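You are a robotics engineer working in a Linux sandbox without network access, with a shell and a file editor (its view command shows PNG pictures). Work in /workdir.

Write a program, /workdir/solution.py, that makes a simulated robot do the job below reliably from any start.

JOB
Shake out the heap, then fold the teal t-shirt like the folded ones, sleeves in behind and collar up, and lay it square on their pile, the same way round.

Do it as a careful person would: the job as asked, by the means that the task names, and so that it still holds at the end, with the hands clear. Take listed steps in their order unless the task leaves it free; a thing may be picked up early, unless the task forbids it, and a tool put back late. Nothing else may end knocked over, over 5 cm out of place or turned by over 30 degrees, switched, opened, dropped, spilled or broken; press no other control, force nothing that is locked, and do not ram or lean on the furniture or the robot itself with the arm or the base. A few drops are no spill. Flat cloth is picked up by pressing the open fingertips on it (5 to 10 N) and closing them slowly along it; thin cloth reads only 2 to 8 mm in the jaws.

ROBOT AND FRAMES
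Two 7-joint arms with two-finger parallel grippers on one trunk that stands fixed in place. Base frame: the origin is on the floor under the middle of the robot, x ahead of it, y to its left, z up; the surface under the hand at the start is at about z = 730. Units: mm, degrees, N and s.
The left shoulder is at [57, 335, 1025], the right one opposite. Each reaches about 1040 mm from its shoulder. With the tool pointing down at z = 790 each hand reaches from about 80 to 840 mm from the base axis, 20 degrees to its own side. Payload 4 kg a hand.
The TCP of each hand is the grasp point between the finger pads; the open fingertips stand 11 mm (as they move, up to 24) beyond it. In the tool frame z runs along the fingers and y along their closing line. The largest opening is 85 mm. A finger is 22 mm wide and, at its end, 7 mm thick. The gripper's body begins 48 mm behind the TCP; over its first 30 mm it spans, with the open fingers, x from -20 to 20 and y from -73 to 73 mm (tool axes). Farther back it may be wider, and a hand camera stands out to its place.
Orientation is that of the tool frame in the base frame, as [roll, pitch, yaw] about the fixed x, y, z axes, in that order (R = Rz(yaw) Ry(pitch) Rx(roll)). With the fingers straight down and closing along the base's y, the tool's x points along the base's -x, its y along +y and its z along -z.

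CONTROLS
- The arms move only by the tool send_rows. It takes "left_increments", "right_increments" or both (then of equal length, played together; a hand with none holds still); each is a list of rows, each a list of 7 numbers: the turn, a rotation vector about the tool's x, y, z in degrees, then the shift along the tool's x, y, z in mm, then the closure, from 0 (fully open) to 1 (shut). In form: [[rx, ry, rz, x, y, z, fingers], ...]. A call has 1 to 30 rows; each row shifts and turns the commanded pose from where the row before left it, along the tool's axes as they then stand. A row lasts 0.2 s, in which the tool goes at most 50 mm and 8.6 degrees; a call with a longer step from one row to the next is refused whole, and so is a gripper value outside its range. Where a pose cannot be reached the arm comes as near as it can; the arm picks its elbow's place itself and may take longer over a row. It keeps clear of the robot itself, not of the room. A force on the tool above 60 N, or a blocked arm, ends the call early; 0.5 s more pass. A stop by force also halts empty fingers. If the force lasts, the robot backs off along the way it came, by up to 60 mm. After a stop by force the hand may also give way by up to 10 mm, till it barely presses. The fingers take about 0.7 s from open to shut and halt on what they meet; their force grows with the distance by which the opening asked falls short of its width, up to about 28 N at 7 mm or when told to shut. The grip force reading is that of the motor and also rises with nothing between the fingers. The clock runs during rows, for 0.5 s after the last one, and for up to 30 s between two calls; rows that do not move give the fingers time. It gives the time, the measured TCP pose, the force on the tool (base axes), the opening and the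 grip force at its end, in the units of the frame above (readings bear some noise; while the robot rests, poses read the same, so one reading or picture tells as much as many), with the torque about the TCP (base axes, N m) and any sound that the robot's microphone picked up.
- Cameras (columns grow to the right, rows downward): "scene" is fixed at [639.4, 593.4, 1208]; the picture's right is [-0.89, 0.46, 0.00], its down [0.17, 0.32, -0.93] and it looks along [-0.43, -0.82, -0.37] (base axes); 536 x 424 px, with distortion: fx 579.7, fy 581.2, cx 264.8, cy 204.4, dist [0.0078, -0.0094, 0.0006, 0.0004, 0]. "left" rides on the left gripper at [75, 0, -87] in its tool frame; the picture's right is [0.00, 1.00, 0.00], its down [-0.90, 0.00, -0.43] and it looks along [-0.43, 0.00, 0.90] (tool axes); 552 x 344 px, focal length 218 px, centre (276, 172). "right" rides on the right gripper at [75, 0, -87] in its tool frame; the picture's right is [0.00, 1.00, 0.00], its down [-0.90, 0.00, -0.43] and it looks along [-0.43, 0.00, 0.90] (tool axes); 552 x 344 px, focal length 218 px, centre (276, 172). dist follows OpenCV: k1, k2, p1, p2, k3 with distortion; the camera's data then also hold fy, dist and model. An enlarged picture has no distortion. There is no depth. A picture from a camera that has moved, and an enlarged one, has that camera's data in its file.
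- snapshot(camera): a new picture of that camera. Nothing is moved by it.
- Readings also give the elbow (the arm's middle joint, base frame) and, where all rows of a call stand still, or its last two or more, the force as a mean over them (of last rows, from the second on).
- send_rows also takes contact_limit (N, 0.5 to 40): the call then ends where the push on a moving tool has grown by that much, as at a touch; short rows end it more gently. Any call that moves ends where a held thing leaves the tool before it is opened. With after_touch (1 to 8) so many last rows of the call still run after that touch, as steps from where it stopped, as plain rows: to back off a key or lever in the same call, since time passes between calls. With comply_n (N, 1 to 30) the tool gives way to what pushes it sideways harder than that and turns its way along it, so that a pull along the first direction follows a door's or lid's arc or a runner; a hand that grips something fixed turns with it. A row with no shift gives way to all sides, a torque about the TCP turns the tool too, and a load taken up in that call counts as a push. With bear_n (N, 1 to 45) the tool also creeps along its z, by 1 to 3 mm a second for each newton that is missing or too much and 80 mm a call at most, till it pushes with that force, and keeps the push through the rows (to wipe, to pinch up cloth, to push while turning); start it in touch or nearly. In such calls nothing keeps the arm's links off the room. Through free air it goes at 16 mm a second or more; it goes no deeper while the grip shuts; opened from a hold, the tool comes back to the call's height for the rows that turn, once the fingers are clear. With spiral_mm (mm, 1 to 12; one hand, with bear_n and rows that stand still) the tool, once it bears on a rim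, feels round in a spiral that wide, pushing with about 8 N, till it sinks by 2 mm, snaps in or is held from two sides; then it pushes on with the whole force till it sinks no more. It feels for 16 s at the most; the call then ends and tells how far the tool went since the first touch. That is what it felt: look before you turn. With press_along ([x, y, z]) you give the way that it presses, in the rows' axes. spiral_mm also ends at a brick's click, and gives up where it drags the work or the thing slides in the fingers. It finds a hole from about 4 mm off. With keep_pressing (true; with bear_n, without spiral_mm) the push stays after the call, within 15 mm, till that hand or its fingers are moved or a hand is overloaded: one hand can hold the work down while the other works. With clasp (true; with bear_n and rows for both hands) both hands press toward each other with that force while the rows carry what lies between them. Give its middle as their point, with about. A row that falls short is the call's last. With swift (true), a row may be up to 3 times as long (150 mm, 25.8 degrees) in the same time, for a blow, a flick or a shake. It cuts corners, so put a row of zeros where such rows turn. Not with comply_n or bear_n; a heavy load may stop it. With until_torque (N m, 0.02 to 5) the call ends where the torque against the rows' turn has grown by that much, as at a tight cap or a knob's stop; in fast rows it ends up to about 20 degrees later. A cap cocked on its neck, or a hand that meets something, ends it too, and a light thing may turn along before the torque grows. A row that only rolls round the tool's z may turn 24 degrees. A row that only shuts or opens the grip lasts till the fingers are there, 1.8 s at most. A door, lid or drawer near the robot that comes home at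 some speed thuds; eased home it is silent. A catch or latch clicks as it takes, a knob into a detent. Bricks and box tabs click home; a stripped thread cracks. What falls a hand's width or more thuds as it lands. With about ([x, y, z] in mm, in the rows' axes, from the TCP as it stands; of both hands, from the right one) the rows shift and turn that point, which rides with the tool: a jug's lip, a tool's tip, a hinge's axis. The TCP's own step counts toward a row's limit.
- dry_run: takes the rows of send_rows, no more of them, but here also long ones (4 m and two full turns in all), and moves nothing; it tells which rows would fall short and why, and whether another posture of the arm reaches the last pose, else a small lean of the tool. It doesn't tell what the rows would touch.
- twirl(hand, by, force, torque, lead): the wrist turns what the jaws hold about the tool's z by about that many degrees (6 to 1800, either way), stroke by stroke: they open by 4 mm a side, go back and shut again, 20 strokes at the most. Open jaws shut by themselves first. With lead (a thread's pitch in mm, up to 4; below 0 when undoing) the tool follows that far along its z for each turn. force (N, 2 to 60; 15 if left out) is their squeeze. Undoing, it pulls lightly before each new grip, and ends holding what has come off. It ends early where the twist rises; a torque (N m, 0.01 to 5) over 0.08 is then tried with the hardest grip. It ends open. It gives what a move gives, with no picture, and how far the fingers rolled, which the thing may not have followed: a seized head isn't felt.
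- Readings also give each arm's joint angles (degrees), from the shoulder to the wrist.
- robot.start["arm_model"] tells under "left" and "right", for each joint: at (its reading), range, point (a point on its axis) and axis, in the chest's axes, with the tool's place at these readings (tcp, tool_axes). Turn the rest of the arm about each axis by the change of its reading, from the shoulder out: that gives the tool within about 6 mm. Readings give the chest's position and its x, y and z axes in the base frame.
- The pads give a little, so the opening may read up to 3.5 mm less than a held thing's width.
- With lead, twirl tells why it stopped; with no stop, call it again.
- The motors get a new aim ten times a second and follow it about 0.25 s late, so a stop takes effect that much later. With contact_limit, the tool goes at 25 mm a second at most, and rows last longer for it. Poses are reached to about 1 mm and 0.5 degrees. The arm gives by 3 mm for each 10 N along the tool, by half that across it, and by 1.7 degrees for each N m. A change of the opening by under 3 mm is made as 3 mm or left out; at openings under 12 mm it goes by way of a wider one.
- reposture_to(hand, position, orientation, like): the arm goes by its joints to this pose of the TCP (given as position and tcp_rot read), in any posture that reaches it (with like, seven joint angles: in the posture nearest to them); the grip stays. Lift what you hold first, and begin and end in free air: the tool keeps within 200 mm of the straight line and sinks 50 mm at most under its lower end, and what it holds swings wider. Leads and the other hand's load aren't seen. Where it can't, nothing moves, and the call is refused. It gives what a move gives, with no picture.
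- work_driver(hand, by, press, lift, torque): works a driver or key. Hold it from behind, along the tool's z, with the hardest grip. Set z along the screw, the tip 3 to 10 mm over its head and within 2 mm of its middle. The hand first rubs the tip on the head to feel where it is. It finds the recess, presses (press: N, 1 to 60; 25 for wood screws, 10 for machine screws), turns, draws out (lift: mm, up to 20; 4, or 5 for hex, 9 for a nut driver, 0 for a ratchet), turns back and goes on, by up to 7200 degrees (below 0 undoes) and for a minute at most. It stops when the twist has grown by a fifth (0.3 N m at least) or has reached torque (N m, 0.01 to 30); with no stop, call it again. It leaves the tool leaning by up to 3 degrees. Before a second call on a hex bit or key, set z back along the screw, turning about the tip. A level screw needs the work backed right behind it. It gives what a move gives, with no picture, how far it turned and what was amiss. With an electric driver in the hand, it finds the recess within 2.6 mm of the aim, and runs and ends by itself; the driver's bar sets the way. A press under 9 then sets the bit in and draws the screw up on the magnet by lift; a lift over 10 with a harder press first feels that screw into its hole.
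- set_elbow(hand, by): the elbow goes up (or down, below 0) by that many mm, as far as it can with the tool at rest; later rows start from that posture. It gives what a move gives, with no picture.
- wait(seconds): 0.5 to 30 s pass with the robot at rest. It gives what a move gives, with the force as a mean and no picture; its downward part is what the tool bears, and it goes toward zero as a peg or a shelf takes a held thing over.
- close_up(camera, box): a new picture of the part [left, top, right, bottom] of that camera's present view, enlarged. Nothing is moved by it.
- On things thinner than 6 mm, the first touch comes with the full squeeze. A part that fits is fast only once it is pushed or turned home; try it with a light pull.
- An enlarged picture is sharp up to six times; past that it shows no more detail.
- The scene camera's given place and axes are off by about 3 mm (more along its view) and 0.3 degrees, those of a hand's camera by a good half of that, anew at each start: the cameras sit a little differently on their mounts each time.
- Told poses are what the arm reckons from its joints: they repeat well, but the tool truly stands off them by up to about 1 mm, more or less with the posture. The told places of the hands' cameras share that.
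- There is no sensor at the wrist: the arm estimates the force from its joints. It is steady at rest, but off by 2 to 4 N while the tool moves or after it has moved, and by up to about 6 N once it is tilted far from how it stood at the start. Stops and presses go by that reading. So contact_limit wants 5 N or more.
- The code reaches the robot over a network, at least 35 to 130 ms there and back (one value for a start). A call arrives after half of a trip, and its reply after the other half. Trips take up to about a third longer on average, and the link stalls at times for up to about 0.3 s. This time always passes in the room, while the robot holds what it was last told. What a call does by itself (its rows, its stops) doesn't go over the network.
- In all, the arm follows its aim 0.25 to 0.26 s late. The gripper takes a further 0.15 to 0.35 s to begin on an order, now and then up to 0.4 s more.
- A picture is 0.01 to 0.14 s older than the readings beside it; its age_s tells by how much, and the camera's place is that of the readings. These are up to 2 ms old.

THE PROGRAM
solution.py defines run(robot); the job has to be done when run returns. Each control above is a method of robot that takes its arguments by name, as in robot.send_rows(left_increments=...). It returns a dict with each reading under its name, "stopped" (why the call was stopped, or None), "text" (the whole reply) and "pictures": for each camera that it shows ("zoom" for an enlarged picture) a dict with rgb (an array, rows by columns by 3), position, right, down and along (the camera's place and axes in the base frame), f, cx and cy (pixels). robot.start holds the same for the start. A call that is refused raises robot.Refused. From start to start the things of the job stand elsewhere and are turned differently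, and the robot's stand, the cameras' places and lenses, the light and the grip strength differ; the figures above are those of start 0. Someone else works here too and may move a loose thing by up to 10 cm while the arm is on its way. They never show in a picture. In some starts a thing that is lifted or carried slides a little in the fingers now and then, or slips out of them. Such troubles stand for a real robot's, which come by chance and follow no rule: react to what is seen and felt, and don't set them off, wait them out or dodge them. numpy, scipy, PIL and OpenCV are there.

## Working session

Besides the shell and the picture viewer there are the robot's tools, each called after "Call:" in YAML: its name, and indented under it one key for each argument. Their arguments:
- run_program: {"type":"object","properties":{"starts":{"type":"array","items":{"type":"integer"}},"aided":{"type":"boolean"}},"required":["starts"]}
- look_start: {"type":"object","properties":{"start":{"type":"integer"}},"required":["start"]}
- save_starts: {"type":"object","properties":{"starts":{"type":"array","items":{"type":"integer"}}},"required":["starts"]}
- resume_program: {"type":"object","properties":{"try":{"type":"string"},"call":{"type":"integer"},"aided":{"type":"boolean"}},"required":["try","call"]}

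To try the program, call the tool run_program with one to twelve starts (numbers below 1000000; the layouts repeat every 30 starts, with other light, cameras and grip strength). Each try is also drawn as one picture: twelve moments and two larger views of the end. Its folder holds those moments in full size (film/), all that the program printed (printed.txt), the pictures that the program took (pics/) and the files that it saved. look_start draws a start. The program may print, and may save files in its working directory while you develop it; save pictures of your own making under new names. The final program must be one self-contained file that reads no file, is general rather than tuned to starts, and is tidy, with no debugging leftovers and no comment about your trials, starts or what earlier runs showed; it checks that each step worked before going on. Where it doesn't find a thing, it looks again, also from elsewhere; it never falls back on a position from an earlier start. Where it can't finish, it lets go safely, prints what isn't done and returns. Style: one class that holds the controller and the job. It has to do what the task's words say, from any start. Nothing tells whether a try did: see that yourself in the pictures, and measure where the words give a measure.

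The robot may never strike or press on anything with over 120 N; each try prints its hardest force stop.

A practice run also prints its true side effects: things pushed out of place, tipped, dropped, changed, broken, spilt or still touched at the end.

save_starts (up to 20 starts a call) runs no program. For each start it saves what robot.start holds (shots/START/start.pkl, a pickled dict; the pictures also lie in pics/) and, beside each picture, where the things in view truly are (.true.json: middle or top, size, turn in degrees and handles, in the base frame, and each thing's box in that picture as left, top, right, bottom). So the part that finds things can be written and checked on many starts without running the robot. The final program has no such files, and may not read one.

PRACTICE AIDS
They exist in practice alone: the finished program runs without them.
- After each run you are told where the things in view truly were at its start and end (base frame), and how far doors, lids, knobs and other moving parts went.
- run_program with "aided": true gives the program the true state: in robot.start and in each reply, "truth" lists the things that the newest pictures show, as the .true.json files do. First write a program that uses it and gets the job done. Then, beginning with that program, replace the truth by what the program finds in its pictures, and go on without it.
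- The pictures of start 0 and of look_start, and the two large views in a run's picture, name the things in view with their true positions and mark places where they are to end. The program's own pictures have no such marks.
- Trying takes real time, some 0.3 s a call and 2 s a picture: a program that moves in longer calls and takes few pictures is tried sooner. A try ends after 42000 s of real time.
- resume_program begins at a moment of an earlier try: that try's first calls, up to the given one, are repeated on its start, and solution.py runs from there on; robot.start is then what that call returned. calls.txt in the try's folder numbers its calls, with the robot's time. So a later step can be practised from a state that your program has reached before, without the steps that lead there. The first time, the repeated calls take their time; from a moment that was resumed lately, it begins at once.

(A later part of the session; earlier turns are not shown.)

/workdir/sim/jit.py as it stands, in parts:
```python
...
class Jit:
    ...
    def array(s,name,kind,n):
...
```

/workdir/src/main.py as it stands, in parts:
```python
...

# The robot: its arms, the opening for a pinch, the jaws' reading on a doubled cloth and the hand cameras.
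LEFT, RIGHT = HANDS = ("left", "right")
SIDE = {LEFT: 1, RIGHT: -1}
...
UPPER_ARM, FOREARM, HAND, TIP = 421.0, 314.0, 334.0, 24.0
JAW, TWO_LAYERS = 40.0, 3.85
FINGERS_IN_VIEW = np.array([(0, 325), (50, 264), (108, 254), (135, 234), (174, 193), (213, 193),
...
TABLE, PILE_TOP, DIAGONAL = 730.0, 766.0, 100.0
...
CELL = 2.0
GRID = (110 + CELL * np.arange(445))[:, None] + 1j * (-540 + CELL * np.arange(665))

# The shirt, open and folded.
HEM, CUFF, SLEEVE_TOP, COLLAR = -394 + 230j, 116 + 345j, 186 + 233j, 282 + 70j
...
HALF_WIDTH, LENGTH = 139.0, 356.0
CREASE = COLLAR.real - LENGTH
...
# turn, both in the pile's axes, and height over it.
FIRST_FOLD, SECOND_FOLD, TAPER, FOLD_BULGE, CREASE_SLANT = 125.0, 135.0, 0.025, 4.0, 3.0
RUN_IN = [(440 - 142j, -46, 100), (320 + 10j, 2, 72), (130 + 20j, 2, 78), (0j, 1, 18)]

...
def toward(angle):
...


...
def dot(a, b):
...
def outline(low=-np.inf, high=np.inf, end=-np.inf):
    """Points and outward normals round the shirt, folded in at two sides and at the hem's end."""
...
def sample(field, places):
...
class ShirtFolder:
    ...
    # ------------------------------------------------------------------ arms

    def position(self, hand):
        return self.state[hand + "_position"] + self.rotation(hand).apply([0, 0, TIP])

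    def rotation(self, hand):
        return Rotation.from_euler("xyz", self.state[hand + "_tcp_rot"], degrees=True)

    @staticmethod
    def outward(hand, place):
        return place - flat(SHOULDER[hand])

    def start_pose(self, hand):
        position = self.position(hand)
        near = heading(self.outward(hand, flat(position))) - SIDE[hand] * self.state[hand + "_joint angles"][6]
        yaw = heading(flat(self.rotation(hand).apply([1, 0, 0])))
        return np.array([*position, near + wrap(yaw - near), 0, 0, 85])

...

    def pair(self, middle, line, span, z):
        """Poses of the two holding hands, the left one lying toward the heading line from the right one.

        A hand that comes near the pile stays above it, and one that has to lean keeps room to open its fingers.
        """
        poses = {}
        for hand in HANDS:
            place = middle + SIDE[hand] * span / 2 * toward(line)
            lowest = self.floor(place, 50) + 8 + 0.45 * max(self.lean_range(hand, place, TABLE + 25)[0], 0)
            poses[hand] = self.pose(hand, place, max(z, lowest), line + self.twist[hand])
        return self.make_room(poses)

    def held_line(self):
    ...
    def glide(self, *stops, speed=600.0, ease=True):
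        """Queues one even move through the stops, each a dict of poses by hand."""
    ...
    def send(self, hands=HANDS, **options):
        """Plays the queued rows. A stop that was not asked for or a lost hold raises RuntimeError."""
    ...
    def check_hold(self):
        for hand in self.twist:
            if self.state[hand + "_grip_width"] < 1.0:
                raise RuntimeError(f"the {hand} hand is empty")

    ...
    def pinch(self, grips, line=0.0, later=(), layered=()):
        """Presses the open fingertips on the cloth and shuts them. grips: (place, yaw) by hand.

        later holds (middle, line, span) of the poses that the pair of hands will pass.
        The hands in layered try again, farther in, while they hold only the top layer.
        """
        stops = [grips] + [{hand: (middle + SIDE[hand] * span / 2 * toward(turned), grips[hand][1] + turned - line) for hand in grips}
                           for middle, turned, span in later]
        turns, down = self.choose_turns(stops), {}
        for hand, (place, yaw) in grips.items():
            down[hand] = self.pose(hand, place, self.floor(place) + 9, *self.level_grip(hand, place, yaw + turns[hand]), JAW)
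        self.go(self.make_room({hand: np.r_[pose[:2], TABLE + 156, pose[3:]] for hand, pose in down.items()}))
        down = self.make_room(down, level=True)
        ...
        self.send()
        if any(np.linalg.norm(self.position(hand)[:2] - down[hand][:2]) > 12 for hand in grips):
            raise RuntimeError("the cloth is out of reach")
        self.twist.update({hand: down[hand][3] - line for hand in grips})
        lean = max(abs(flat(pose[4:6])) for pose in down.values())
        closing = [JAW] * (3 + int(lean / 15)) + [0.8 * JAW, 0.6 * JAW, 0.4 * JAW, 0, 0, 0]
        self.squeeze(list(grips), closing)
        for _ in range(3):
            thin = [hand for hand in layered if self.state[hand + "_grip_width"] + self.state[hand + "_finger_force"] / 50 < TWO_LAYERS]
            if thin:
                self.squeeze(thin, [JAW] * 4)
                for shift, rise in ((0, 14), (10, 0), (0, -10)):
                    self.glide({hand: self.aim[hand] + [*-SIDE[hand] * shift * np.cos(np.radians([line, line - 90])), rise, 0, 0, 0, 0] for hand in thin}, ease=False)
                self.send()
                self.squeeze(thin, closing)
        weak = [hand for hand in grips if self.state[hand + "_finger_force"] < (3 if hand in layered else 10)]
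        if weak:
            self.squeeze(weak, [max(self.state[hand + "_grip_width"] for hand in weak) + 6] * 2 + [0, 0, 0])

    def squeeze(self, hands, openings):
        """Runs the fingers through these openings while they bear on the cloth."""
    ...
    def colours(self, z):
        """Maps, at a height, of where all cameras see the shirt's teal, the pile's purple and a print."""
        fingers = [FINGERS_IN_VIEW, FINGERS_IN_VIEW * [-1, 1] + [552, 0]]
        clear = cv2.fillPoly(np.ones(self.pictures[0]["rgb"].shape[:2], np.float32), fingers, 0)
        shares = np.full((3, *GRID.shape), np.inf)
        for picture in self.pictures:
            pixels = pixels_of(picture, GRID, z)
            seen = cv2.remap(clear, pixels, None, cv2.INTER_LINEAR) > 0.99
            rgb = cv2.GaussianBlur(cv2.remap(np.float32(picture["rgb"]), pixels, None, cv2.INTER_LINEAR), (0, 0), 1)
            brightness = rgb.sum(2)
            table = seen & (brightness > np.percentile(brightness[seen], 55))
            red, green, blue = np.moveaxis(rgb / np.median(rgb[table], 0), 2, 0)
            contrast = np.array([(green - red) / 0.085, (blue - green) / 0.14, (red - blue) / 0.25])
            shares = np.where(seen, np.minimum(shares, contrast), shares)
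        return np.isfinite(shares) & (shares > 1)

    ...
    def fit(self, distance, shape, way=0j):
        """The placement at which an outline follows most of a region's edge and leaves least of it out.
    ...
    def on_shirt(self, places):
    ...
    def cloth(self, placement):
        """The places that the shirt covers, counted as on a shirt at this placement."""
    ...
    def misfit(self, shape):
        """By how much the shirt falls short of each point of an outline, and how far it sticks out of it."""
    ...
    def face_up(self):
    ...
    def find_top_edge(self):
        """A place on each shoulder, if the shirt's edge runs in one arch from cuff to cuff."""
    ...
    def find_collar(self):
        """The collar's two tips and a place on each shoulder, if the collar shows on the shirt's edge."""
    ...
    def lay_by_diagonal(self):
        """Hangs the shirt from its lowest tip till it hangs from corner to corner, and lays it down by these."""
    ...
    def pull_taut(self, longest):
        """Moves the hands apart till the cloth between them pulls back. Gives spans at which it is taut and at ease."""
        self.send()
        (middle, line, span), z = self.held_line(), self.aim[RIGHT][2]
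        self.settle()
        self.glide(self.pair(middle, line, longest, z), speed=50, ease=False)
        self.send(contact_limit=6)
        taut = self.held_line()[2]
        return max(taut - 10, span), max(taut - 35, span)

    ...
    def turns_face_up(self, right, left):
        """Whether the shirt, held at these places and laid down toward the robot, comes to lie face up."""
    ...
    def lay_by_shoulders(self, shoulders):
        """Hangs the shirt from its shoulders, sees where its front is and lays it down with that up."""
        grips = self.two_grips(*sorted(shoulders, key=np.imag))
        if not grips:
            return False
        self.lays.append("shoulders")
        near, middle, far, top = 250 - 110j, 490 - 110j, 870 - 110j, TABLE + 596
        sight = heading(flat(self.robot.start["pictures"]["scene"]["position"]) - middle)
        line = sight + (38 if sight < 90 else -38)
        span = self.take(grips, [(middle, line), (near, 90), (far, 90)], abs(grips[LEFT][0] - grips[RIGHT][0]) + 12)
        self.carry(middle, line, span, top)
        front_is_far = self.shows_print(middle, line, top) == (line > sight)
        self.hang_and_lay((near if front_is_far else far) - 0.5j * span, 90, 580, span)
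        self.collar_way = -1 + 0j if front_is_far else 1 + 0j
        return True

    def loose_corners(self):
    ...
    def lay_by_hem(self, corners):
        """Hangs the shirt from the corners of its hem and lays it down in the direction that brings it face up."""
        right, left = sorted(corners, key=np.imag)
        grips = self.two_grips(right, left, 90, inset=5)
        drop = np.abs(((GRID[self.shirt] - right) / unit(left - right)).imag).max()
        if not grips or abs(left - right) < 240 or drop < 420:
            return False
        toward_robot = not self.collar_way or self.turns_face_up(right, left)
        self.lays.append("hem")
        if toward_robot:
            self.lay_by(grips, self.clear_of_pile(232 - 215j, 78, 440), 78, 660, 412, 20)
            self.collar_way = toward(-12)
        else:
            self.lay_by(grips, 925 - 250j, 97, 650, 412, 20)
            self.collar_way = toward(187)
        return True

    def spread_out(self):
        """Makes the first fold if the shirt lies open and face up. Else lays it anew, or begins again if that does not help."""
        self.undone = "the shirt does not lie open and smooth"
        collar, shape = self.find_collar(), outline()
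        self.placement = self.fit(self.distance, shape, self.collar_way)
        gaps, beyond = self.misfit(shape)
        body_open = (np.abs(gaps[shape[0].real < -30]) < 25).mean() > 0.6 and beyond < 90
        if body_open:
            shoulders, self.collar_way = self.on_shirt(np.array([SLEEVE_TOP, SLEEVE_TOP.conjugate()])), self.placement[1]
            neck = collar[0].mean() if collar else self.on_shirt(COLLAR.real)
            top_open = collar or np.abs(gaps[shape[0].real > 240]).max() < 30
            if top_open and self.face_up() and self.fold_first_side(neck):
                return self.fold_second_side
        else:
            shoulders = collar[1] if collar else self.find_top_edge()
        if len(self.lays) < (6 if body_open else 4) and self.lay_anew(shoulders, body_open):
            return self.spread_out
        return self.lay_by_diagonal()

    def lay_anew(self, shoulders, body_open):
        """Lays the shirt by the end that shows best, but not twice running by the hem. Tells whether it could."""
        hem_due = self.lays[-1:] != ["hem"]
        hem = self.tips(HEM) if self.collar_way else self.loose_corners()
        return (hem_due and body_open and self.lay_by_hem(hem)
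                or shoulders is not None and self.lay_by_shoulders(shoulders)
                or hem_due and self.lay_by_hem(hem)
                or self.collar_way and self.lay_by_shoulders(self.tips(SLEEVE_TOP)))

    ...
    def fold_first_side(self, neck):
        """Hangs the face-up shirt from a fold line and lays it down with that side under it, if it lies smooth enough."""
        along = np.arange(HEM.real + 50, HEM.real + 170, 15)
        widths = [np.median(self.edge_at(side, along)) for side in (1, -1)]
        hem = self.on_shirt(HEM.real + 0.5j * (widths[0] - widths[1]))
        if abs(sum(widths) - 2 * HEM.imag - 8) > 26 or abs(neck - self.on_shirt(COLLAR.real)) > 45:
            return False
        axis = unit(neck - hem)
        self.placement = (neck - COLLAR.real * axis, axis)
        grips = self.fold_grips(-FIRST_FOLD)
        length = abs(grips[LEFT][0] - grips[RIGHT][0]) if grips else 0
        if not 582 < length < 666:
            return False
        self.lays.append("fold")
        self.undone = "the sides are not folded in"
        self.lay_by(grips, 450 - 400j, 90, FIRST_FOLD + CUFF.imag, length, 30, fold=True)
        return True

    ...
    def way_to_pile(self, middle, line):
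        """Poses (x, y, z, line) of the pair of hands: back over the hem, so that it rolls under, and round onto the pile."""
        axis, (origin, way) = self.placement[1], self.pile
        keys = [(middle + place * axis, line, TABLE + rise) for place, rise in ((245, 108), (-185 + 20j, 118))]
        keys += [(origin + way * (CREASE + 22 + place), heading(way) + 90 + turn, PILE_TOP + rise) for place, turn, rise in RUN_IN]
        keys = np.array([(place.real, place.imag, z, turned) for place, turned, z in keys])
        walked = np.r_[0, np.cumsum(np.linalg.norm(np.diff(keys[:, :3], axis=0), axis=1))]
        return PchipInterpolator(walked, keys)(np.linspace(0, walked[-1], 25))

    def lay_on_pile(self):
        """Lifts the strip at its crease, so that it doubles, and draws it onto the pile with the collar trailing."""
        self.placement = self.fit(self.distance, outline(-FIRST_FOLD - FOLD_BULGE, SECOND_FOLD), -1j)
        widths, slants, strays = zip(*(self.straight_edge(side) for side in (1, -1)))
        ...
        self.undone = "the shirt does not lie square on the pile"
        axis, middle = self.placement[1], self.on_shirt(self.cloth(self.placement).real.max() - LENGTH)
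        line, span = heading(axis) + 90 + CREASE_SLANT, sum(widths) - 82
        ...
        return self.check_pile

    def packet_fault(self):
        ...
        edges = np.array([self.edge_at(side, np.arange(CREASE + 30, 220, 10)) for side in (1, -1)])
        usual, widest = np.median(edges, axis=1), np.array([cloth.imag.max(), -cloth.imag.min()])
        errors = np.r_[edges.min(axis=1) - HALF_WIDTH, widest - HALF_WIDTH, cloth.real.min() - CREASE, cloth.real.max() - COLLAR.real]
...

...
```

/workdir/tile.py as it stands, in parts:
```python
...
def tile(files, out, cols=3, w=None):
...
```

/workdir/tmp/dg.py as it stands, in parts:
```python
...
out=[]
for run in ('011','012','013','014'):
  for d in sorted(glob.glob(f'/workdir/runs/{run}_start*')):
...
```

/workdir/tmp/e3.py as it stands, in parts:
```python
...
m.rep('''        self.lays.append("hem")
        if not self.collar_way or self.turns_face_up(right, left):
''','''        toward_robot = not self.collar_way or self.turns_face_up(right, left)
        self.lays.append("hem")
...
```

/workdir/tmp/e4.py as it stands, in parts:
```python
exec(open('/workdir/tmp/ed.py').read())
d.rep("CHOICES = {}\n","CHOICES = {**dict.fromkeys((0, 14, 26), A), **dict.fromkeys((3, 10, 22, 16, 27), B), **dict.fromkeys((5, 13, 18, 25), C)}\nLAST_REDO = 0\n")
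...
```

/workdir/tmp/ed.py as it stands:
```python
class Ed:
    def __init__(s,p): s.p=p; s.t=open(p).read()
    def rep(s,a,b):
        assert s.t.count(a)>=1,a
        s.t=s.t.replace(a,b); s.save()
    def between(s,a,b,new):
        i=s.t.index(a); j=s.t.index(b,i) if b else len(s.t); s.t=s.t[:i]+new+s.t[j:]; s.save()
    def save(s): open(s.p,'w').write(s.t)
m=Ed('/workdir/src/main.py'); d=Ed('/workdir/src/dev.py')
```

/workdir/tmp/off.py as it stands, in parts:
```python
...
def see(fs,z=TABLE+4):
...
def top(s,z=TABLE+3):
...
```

```bash
cd /workdir; grep -E "misfit|first:" runs/015_start108/log.txt runs/015_start106/log.txt | cut -c14-150; cat > tmp/v2.py <<'E'
import sys,glob,cv2,numpy as np
sys.path.insert(0,'/workdir')
from tile import tile
ims=[]
for run,n,ks in eval(sys.argv[1]):
    for k in ks:
        im=cv2.imread(f'/workdir/runs/{run}_start{n}/dbg_{k:02d}.png')[15:440,175:655]; im=np.clip(255*(im/255.)**.75,0,255).astype('u1'); im=cv2.resize(im,None,fx=.8,fy=.8,interpolation=cv2.INTER_AREA)
        cv2.putText(im,f'{n}:{k}',(3,14),0,.5,(0,0,255),1); ims.append(im)
tile(ims,'/workdir/tmp/a.png',5)
E
python3 tmp/v2.py "[('015',108,(5,6,8,13,14)),('015',106,(5,6,7,9,10)),('015',95,(4,5,6,7,8)),('015',104,(4,5,6,7,8))]"
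```

```text
t108/log.txt:[ 2697 c  90.8]    misfit (433-86j) -26 within12 0.49 within25 0.57 max 225 beyond 29 up False
t108/log.txt:[ 3769 c 132.4]    misfit (404-98j) 180 within12 0.57 within25 0.68 max 108 beyond 11 up True
t108/log.txt:[ 4450 c 164.8]    misfit (519-78j) -175 within12 0.72 within25 0.80 max 114 beyond 26 up True
t108/log.txt:[ 5121 c 204.0]    misfit (427-96j) -180 within12 0.65 within25 0.75 max 105 beyond 21 up True
t108/log.txt:[ 5818 c 237.0]    misfit (517-96j) -174 within12 0.74 within25 0.84 max 91 beyond 22 up True
t108/log.txt:[ 5818 c 237.0] first: widths [234. 232.] length 605
t108/log.txt:[ 6675 c 273.9]    misfit (980-394j) -145 within12 0.17 within25 0.20 max 284 beyond 39 up False
t108/log.txt:[ 9097 c 350.8]    misfit (386-98j) -46 within12 0.36 within25 0.53 max 201 beyond 52 up False
t108/log.txt:[ 9634 c 393.4]    misfit (429-55j) 173 within12 0.36 within25 0.45 max 174 beyond 5 up True
t108/log.txt:[10228 c 427.4]    misfit (546-14j) 177 within12 0.59 within25 0.74 max 175 beyond 16 up True
t108/log.txt:[10228 c 427.4] first: widths [231. 229.] length 0
t106/log.txt:[ 3003 c  87.8]    misfit (180+1j) 132 within12 0.28 within25 0.34 max 228 beyond 60 up False
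t106/log.txt:[ 4550 c 131.6]    misfit (612-147j) -14 within12 0.32 within25 0.35 max 219 beyond 41 up False
t106/log.txt:[ 5678 c 169.2]    misfit (490-112j) -161 within12 0.27 within25 0.40 max 160 beyond 24 up True
t106/log.txt:[ 6353 c 198.7]    misfit (614-167j) -155 within12 0.40 within25 0.58 max 154 beyond 21 up True
t106/log.txt:[ 6762 c 230.0]    misfit (616-167j) -155 within12 0.40 within25 0.58 max 152 beyond 22 up True
t106/log.txt:[ 7449 c 260.9]    misfit (607-160j) -157 within12 0.43 within25 0.62 max 139 beyond 18 up True
t106/log.txt:[ 8101 c 299.5]    misfit (418-117j) 174 within12 0.57 within25 0.68 max 112 beyond 20 up True
t106/log.txt:[10073 c 370.1]    misfit (337+9j) 65 within12 0.23 within25 0.28 max 228 beyond 7 up False
t106/log.txt:[10787 c 406.0]    misfit (637-82j) -14 within12 0.37 within25 0.48 max 113 beyond 32 up False
```

View /workdir/tmp/a.png

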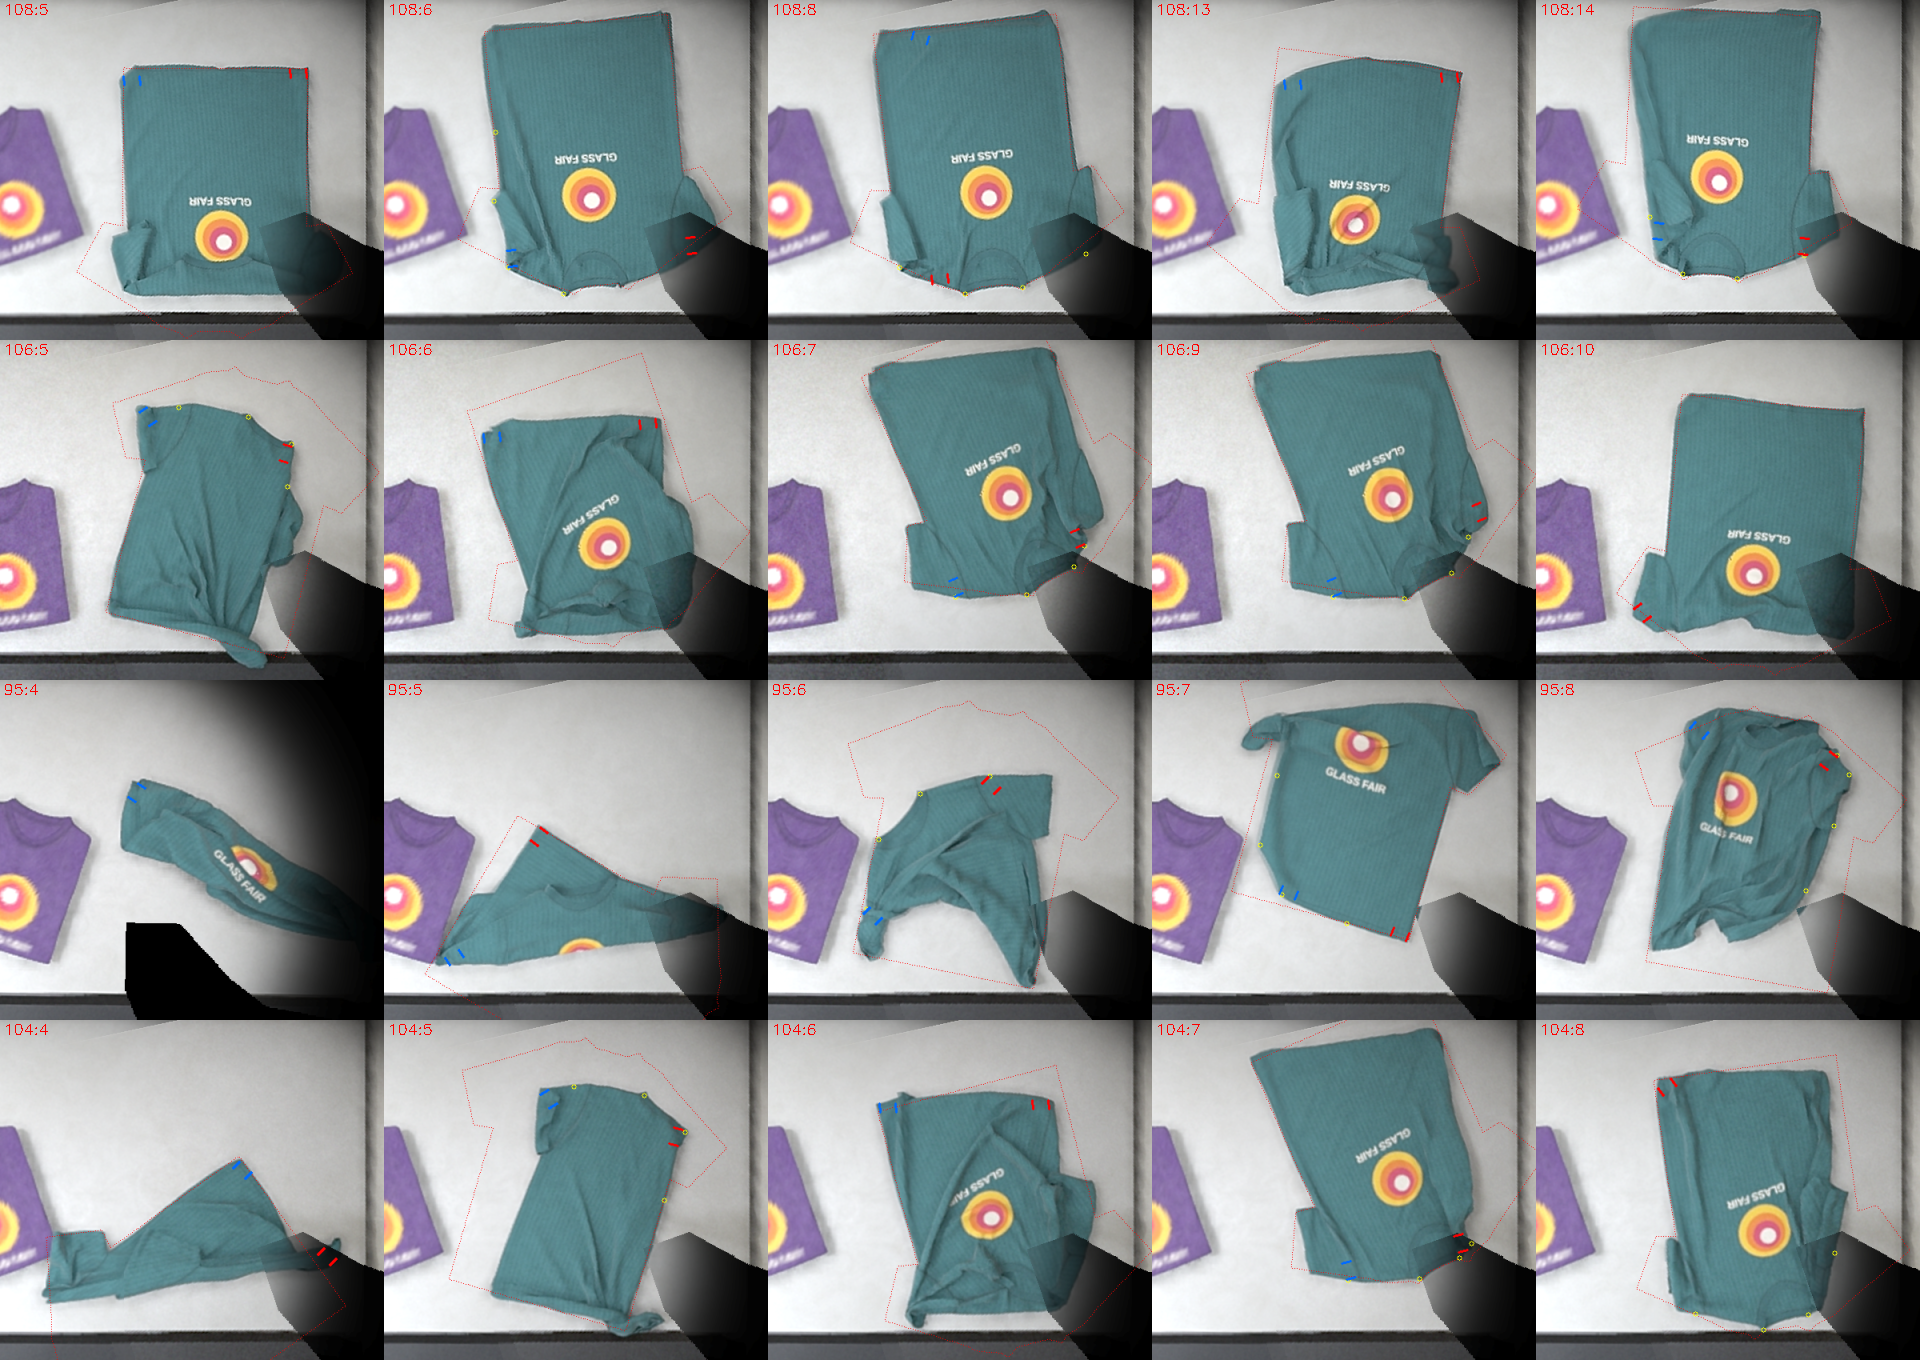

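```bash
cd /workdir/tmp; cat > v3.py <<'E'
from off import *
f=sorted(glob.glob('/workdir/runs/015_start117/pics/*_left.png'))[-1]
s=see([f],PILE_TOP+14); t,p,i=s.colours(PILE_TOP+14); im=top(s,PILE_TOP+14); ov=im.copy(); ov[t]=(0,255,0); ov[p]=(255,0,255); ov[i]=(0,128,255)
raw=cv2.imread(f); raw=cv2.resize(raw,(714,445))
cv2.imwrite('a.png',np.hstack([raw,im[::-1,::-1],ov[::-1,::-1]]))
print([ (s.pictures[0]['rgb'][y,x]).tolist() for x,y in ((60,250),(20,200),(150,240),(270,200),(100,100))])
E
python3 v3.py
```

```text
[[139, 129, 128], [149, 139, 138], [45, 42, 38], [193, 196, 181], [88, 81, 81]]
```

View /workdir/tmp/a.png

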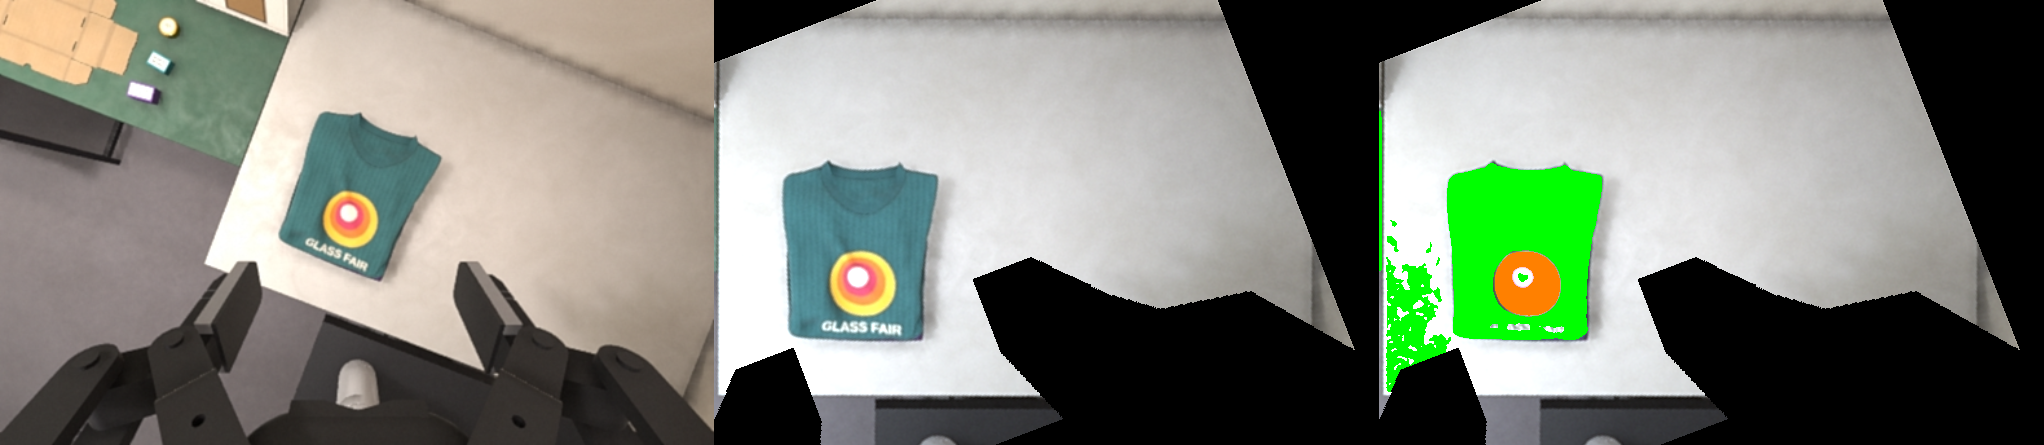

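```bash
cd /workdir; cp src/main.py tmp/main_v8.py; cat > tmp/e5.py <<'E'
exec(open('/workdir/tmp/ed.py').read())
m.rep('''            contrast = np.array([(green - red) / 0.085, (blue - green) / 0.14, (red - blue) / 0.25])
''','''            contrast = np.array([(green - red) / 0.085, (blue - green) / 0.14, (red - blue) / 0.25])
            contrast[:2, red > 0.95] = 0
''')
m.rep("# The robot: its arms, the opening for a pinch, the jaws' reading on a doubled cloth and the hand cameras.",
      "# The robot: its arms, the opening for a pinch, the jaws' reading on a doubled cloth, the least grip\n# force that bears a pull, and the hand cameras.")
m.rep("JAW, TWO_LAYERS = 40.0, 3.85","JAW, TWO_LAYERS, FIRM = 40.0, 3.85, 4.5")
m.rep("# The shirt, open and folded.","# The shirt, open and folded as on the pile.")
m.rep('''FIRST_FOLD, SECOND_FOLD, TAPER, FOLD_BULGE, CREASE_SLANT = 125.0, 135.0, 0.025, 4.0, 3.0
RUN_IN = [(440 - 142j, -46, 100), (320 + 10j, 2, 72), (130 + 20j, 2, 78), (0j, 1, 18)]''',
'''FIRST_FOLD, SECOND_FOLD, TAPER, FOLD_BULGE = 123.0, 133.0, 0.014, 4.0
UPPER_HALF, CREASE_SLANT = 365.0, 4.2
RUN_IN = [(449 - 142j, -46, 100), (329 + 15j, 2, 80), (130 + 38j, 2, 78), (0j, 0, 18)]''')
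m.rep("origin + way * (CREASE + 22 + place)","origin + way * (COLLAR.real - UPPER_HALF + 21 + place)")
m.rep("self.cloth(self.placement).real.max() - LENGTH)","self.cloth(self.placement).real.max() - UPPER_HALF)")
m.rep("The hands in layered try again, farther in, while they hold only the top layer.","The hands in layered try again, farther in, while they hold only the top layer or hold it weakly.")
m.rep('''            thin = [hand for hand in layered if self.state[hand + "_grip_width"] + self.state[hand + "_finger_force"] / 50 < TWO_LAYERS]
            if thin:
                self.squeeze(thin, [JAW] * 4)
                for shift, rise in ((0, 14), (10, 0), (0, -10)):
                    self.glide({hand: self.aim[hand] + [*-SIDE[hand] * shift * np.cos(np.radians([line, line - 90])), rise, 0, 0, 0, 0] for hand in thin}, ease=False)
                self.send()
                self.squeeze(thin, closing)
        weak = [hand for hand in grips if self.state[hand + "_finger_force"] < (3 if hand in layered else 10)]
        if weak:
            self.squeeze(weak, [max(self.state[hand + "_grip_width"] for hand in weak) + 6] * 2 + [0, 0, 0])
''','''            poor = [hand for hand in layered if self.width(hand) + self.force(hand) / 50 < TWO_LAYERS or self.force(hand) < FIRM + 1]
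            if poor:
                self.squeeze(poor, [JAW] * 4)
                for shift, rise in ((0, 14), (10, 0), (0, -10)):
                    self.glide({hand: self.moved(hand, -SIDE[hand] * shift * toward(line), rise) for hand in poor}, ease=False)
                self.send()
                self.squeeze(poor, closing)
        weak = [hand for hand in grips if self.force(hand) < (FIRM if hand in layered else 10)]
        if weak:
            self.squeeze(weak, [max(map(self.width, weak)) + 6] * 2 + [0, 0, 0])
''')
m.rep('''    @staticmethod
    def outward(''','''    def width(self, hand):
        return self.state[hand + "_grip_width"]

    def force(self, hand):
        return self.state[hand + "_finger_force"]

    @staticmethod
    def outward(''')
m.rep('if self.state[hand + "_grip_width"] < 1.0:','if self.width(hand) < 1.0:')
m.rep('''    def pair(self, middle''','''    def moved(self, hand, shift, rise):
        return self.aim[hand] + [shift.real, shift.imag, rise, 0, 0, 0, 0]

    def pair(self, middle''')
m.rep('''        """Moves the hands apart till the cloth between them pulls back. Gives spans at which it is taut and at ease."""
        self.send()
        (middle, line, span), z = self.held_line(), self.aim[RIGHT][2]
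''','''        """Moves firm hands apart till the cloth between them pulls back. Gives spans at which it is taut and at ease."""
        self.send()
        (middle, line, span), z = self.held_line(), self.aim[RIGHT][2]
        if min(map(self.force, HANDS)) < FIRM:
            return span + 4, span
''')
m.rep('''        self.lays.append("shoulders")
        near,''','''        near,''')
m.rep('''        self.collar_way = -1 + 0j if front_is_far else 1 + 0j
''','''        self.collar_way = -1 + 0j if front_is_far else 1 + 0j
        self.lays.append("shoulders")
''')
m.rep('''        toward_robot = not self.collar_way or self.turns_face_up(right, left)
        self.lays.append("hem")
        if toward_robot:
''','''        if not self.collar_way or self.turns_face_up(right, left):
''')
m.rep('''            self.collar_way = toward(187)
''','''            self.collar_way = toward(187)
        self.lays.append("hem")
''')
m.rep('''        self.lays.append("fold")
''','')
m.between('    def spread_out(self):','    def lay_anew(','''    def check_ends(self):
        """Swaps the ends taken for collar and hem in the last lay if the print shows near the wrong one."""
        along = dot(GRID, self.collar_way)
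        middle = (along[self.shirt].min() + along[self.shirt].max()) / 2
        if self.lays and self.ink.sum() * CELL ** 2 > 3000 and along[self.ink].mean() < middle - 40:
            self.collar_way *= -1
            self.lays[-1] = "shoulders" if self.lays[-1] == "hem" else "hem"

    def spread_out(self):
        """Makes the first fold if the shirt lies open and face up. Else lays it anew, or begins again if that does not help."""
        self.undone = "the shirt does not lie open and smooth"
        self.check_ends()
        collar, shape = self.find_collar(), outline()
        self.placement = self.fit(self.distance, shape, self.collar_way)
        gaps, beyond = self.misfit(shape)
        body_open = (np.abs(gaps[shape[0].real < -30]) < 25).mean() > 0.6 and beyond < 90
        neck, shoulders = self.on_shirt(COLLAR.real), self.on_shirt(np.array([SLEEVE_TOP, SLEEVE_TOP.conjugate()]))
        if body_open:
            self.collar_way = self.placement[1]
            collar_shows = collar and abs(collar[0].mean() - neck) < 45
            top_open = collar_shows or np.abs(gaps[shape[0].real > 240]).max() < 30
            if top_open and self.face_up() and self.fold_first_side(collar[0].mean() if collar_shows else neck):
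                return self.fold_second_side
        if not body_open or collar and sample(self.distance, shoulders).max() > 45:
            shoulders = collar[1] if collar else self.find_top_edge()
        if len(self.lays) < (8 if self.face_up() else 5) and self.lay_anew(shoulders, body_open):
            return self.spread_out
        return self.lay_by_diagonal()

''')
m.rep("if abs(sum(widths) - 2 * HEM.imag - 8) > 26 or abs(neck - self.on_shirt(COLLAR.real)) > 45:","if abs(sum(widths) - 2 * HEM.imag - 8) > 26:")
m.rep("usual, widest = np.median(edges, axis=1),","usual, widest = np.percentile(edges, 70, axis=1),")
E
python3 tmp/e5.py; cd tmp; sed -i "s/('011','012','013','014')/('011','012','013','014','015')/" dg.py; python3 dg.py; python3 t3.py 015 2>&1 | cut -c1-200; python3 t3.py 013 | cut -c1-200;  python3 dec.py "lambda i,n,t: n[:3]=='015' and n[4:] in ('95','103','104','106','108','100','93')"
```

```text
243 91
015_start100 L 135.0 137.0 146.0 R 126.0 139.0 152.0 x 8 3 neck -8 None
015_start104 L 141.0 150.0 154.0 R 120.0 135.0 145.0 x 2 13 neck 1 None
015_start112 L 133.0 145.0 152.0 R 122.0 130.0 138.0 x 10 9 neck -3 None
015_start115 L 132.0 145.0 160.0 R 124.0 129.0 145.0 x 3 4 neck 19 None
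015_start116 L 134.0 139.0 144.0 R 131.0 140.0 155.0 x 4 6 neck -10 None
015_start117 L 136.0 143.0 156.0 R 126.0 130.0 152.0 x 7 3 neck -5 a part of the shirt sticks out
015_start90 L 137.0 145.0 151.0 R 139.0 143.0 159.0 x 6 9 neck -6 None
015_start93 L 138.0 142.0 146.0 R 126.0 132.0 147.0 x 5 9 neck 0 None
015_start95 L 138.0 140.0 146.0 R 129.0 139.0 163.0 x 10 18 neck -14 the shirt does not lie square on the pile
013_start0 L 134.0 141.0 155.0 R 134.0 166.0 180.0 x 6 -6 neck 31 the collar does not show in the middle on top
013_start10 L 137.0 139.0 148.0 R 136.0 143.0 157.0 x 7 5 neck 8 None
013_start22 L 139.0 143.0 147.0 R 144.0 153.0 163.0 x -5 6 neck -7 the shirt does not lie square on the pile
013_start25 L 133.0 137.0 139.0 R 131.0 146.0 164.0 x 3 10 neck 4 the shirt does not lie square on the pile
013_start26 L 148.0 156.0 164.0 R 130.0 135.0 142.0 x 4 11 neck 38 the collar does not show in the middle on top
013_start27 L 146.0 149.0 156.0 R 123.0 126.0 140.0 x -1 10 neck 16 None
013_start29 L 137.0 139.0 145.0 R 141.0 148.0 161.0 x 10 7 neck 10 None
013_start3 L 143.0 146.0 148.0 R 135.0 140.0 150.0 x 2 6 neck 16 None
013_start5 L 140.0 142.0 149.0 R 132.0 133.0 145.0 x 2 17 neck 23 None
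49
```

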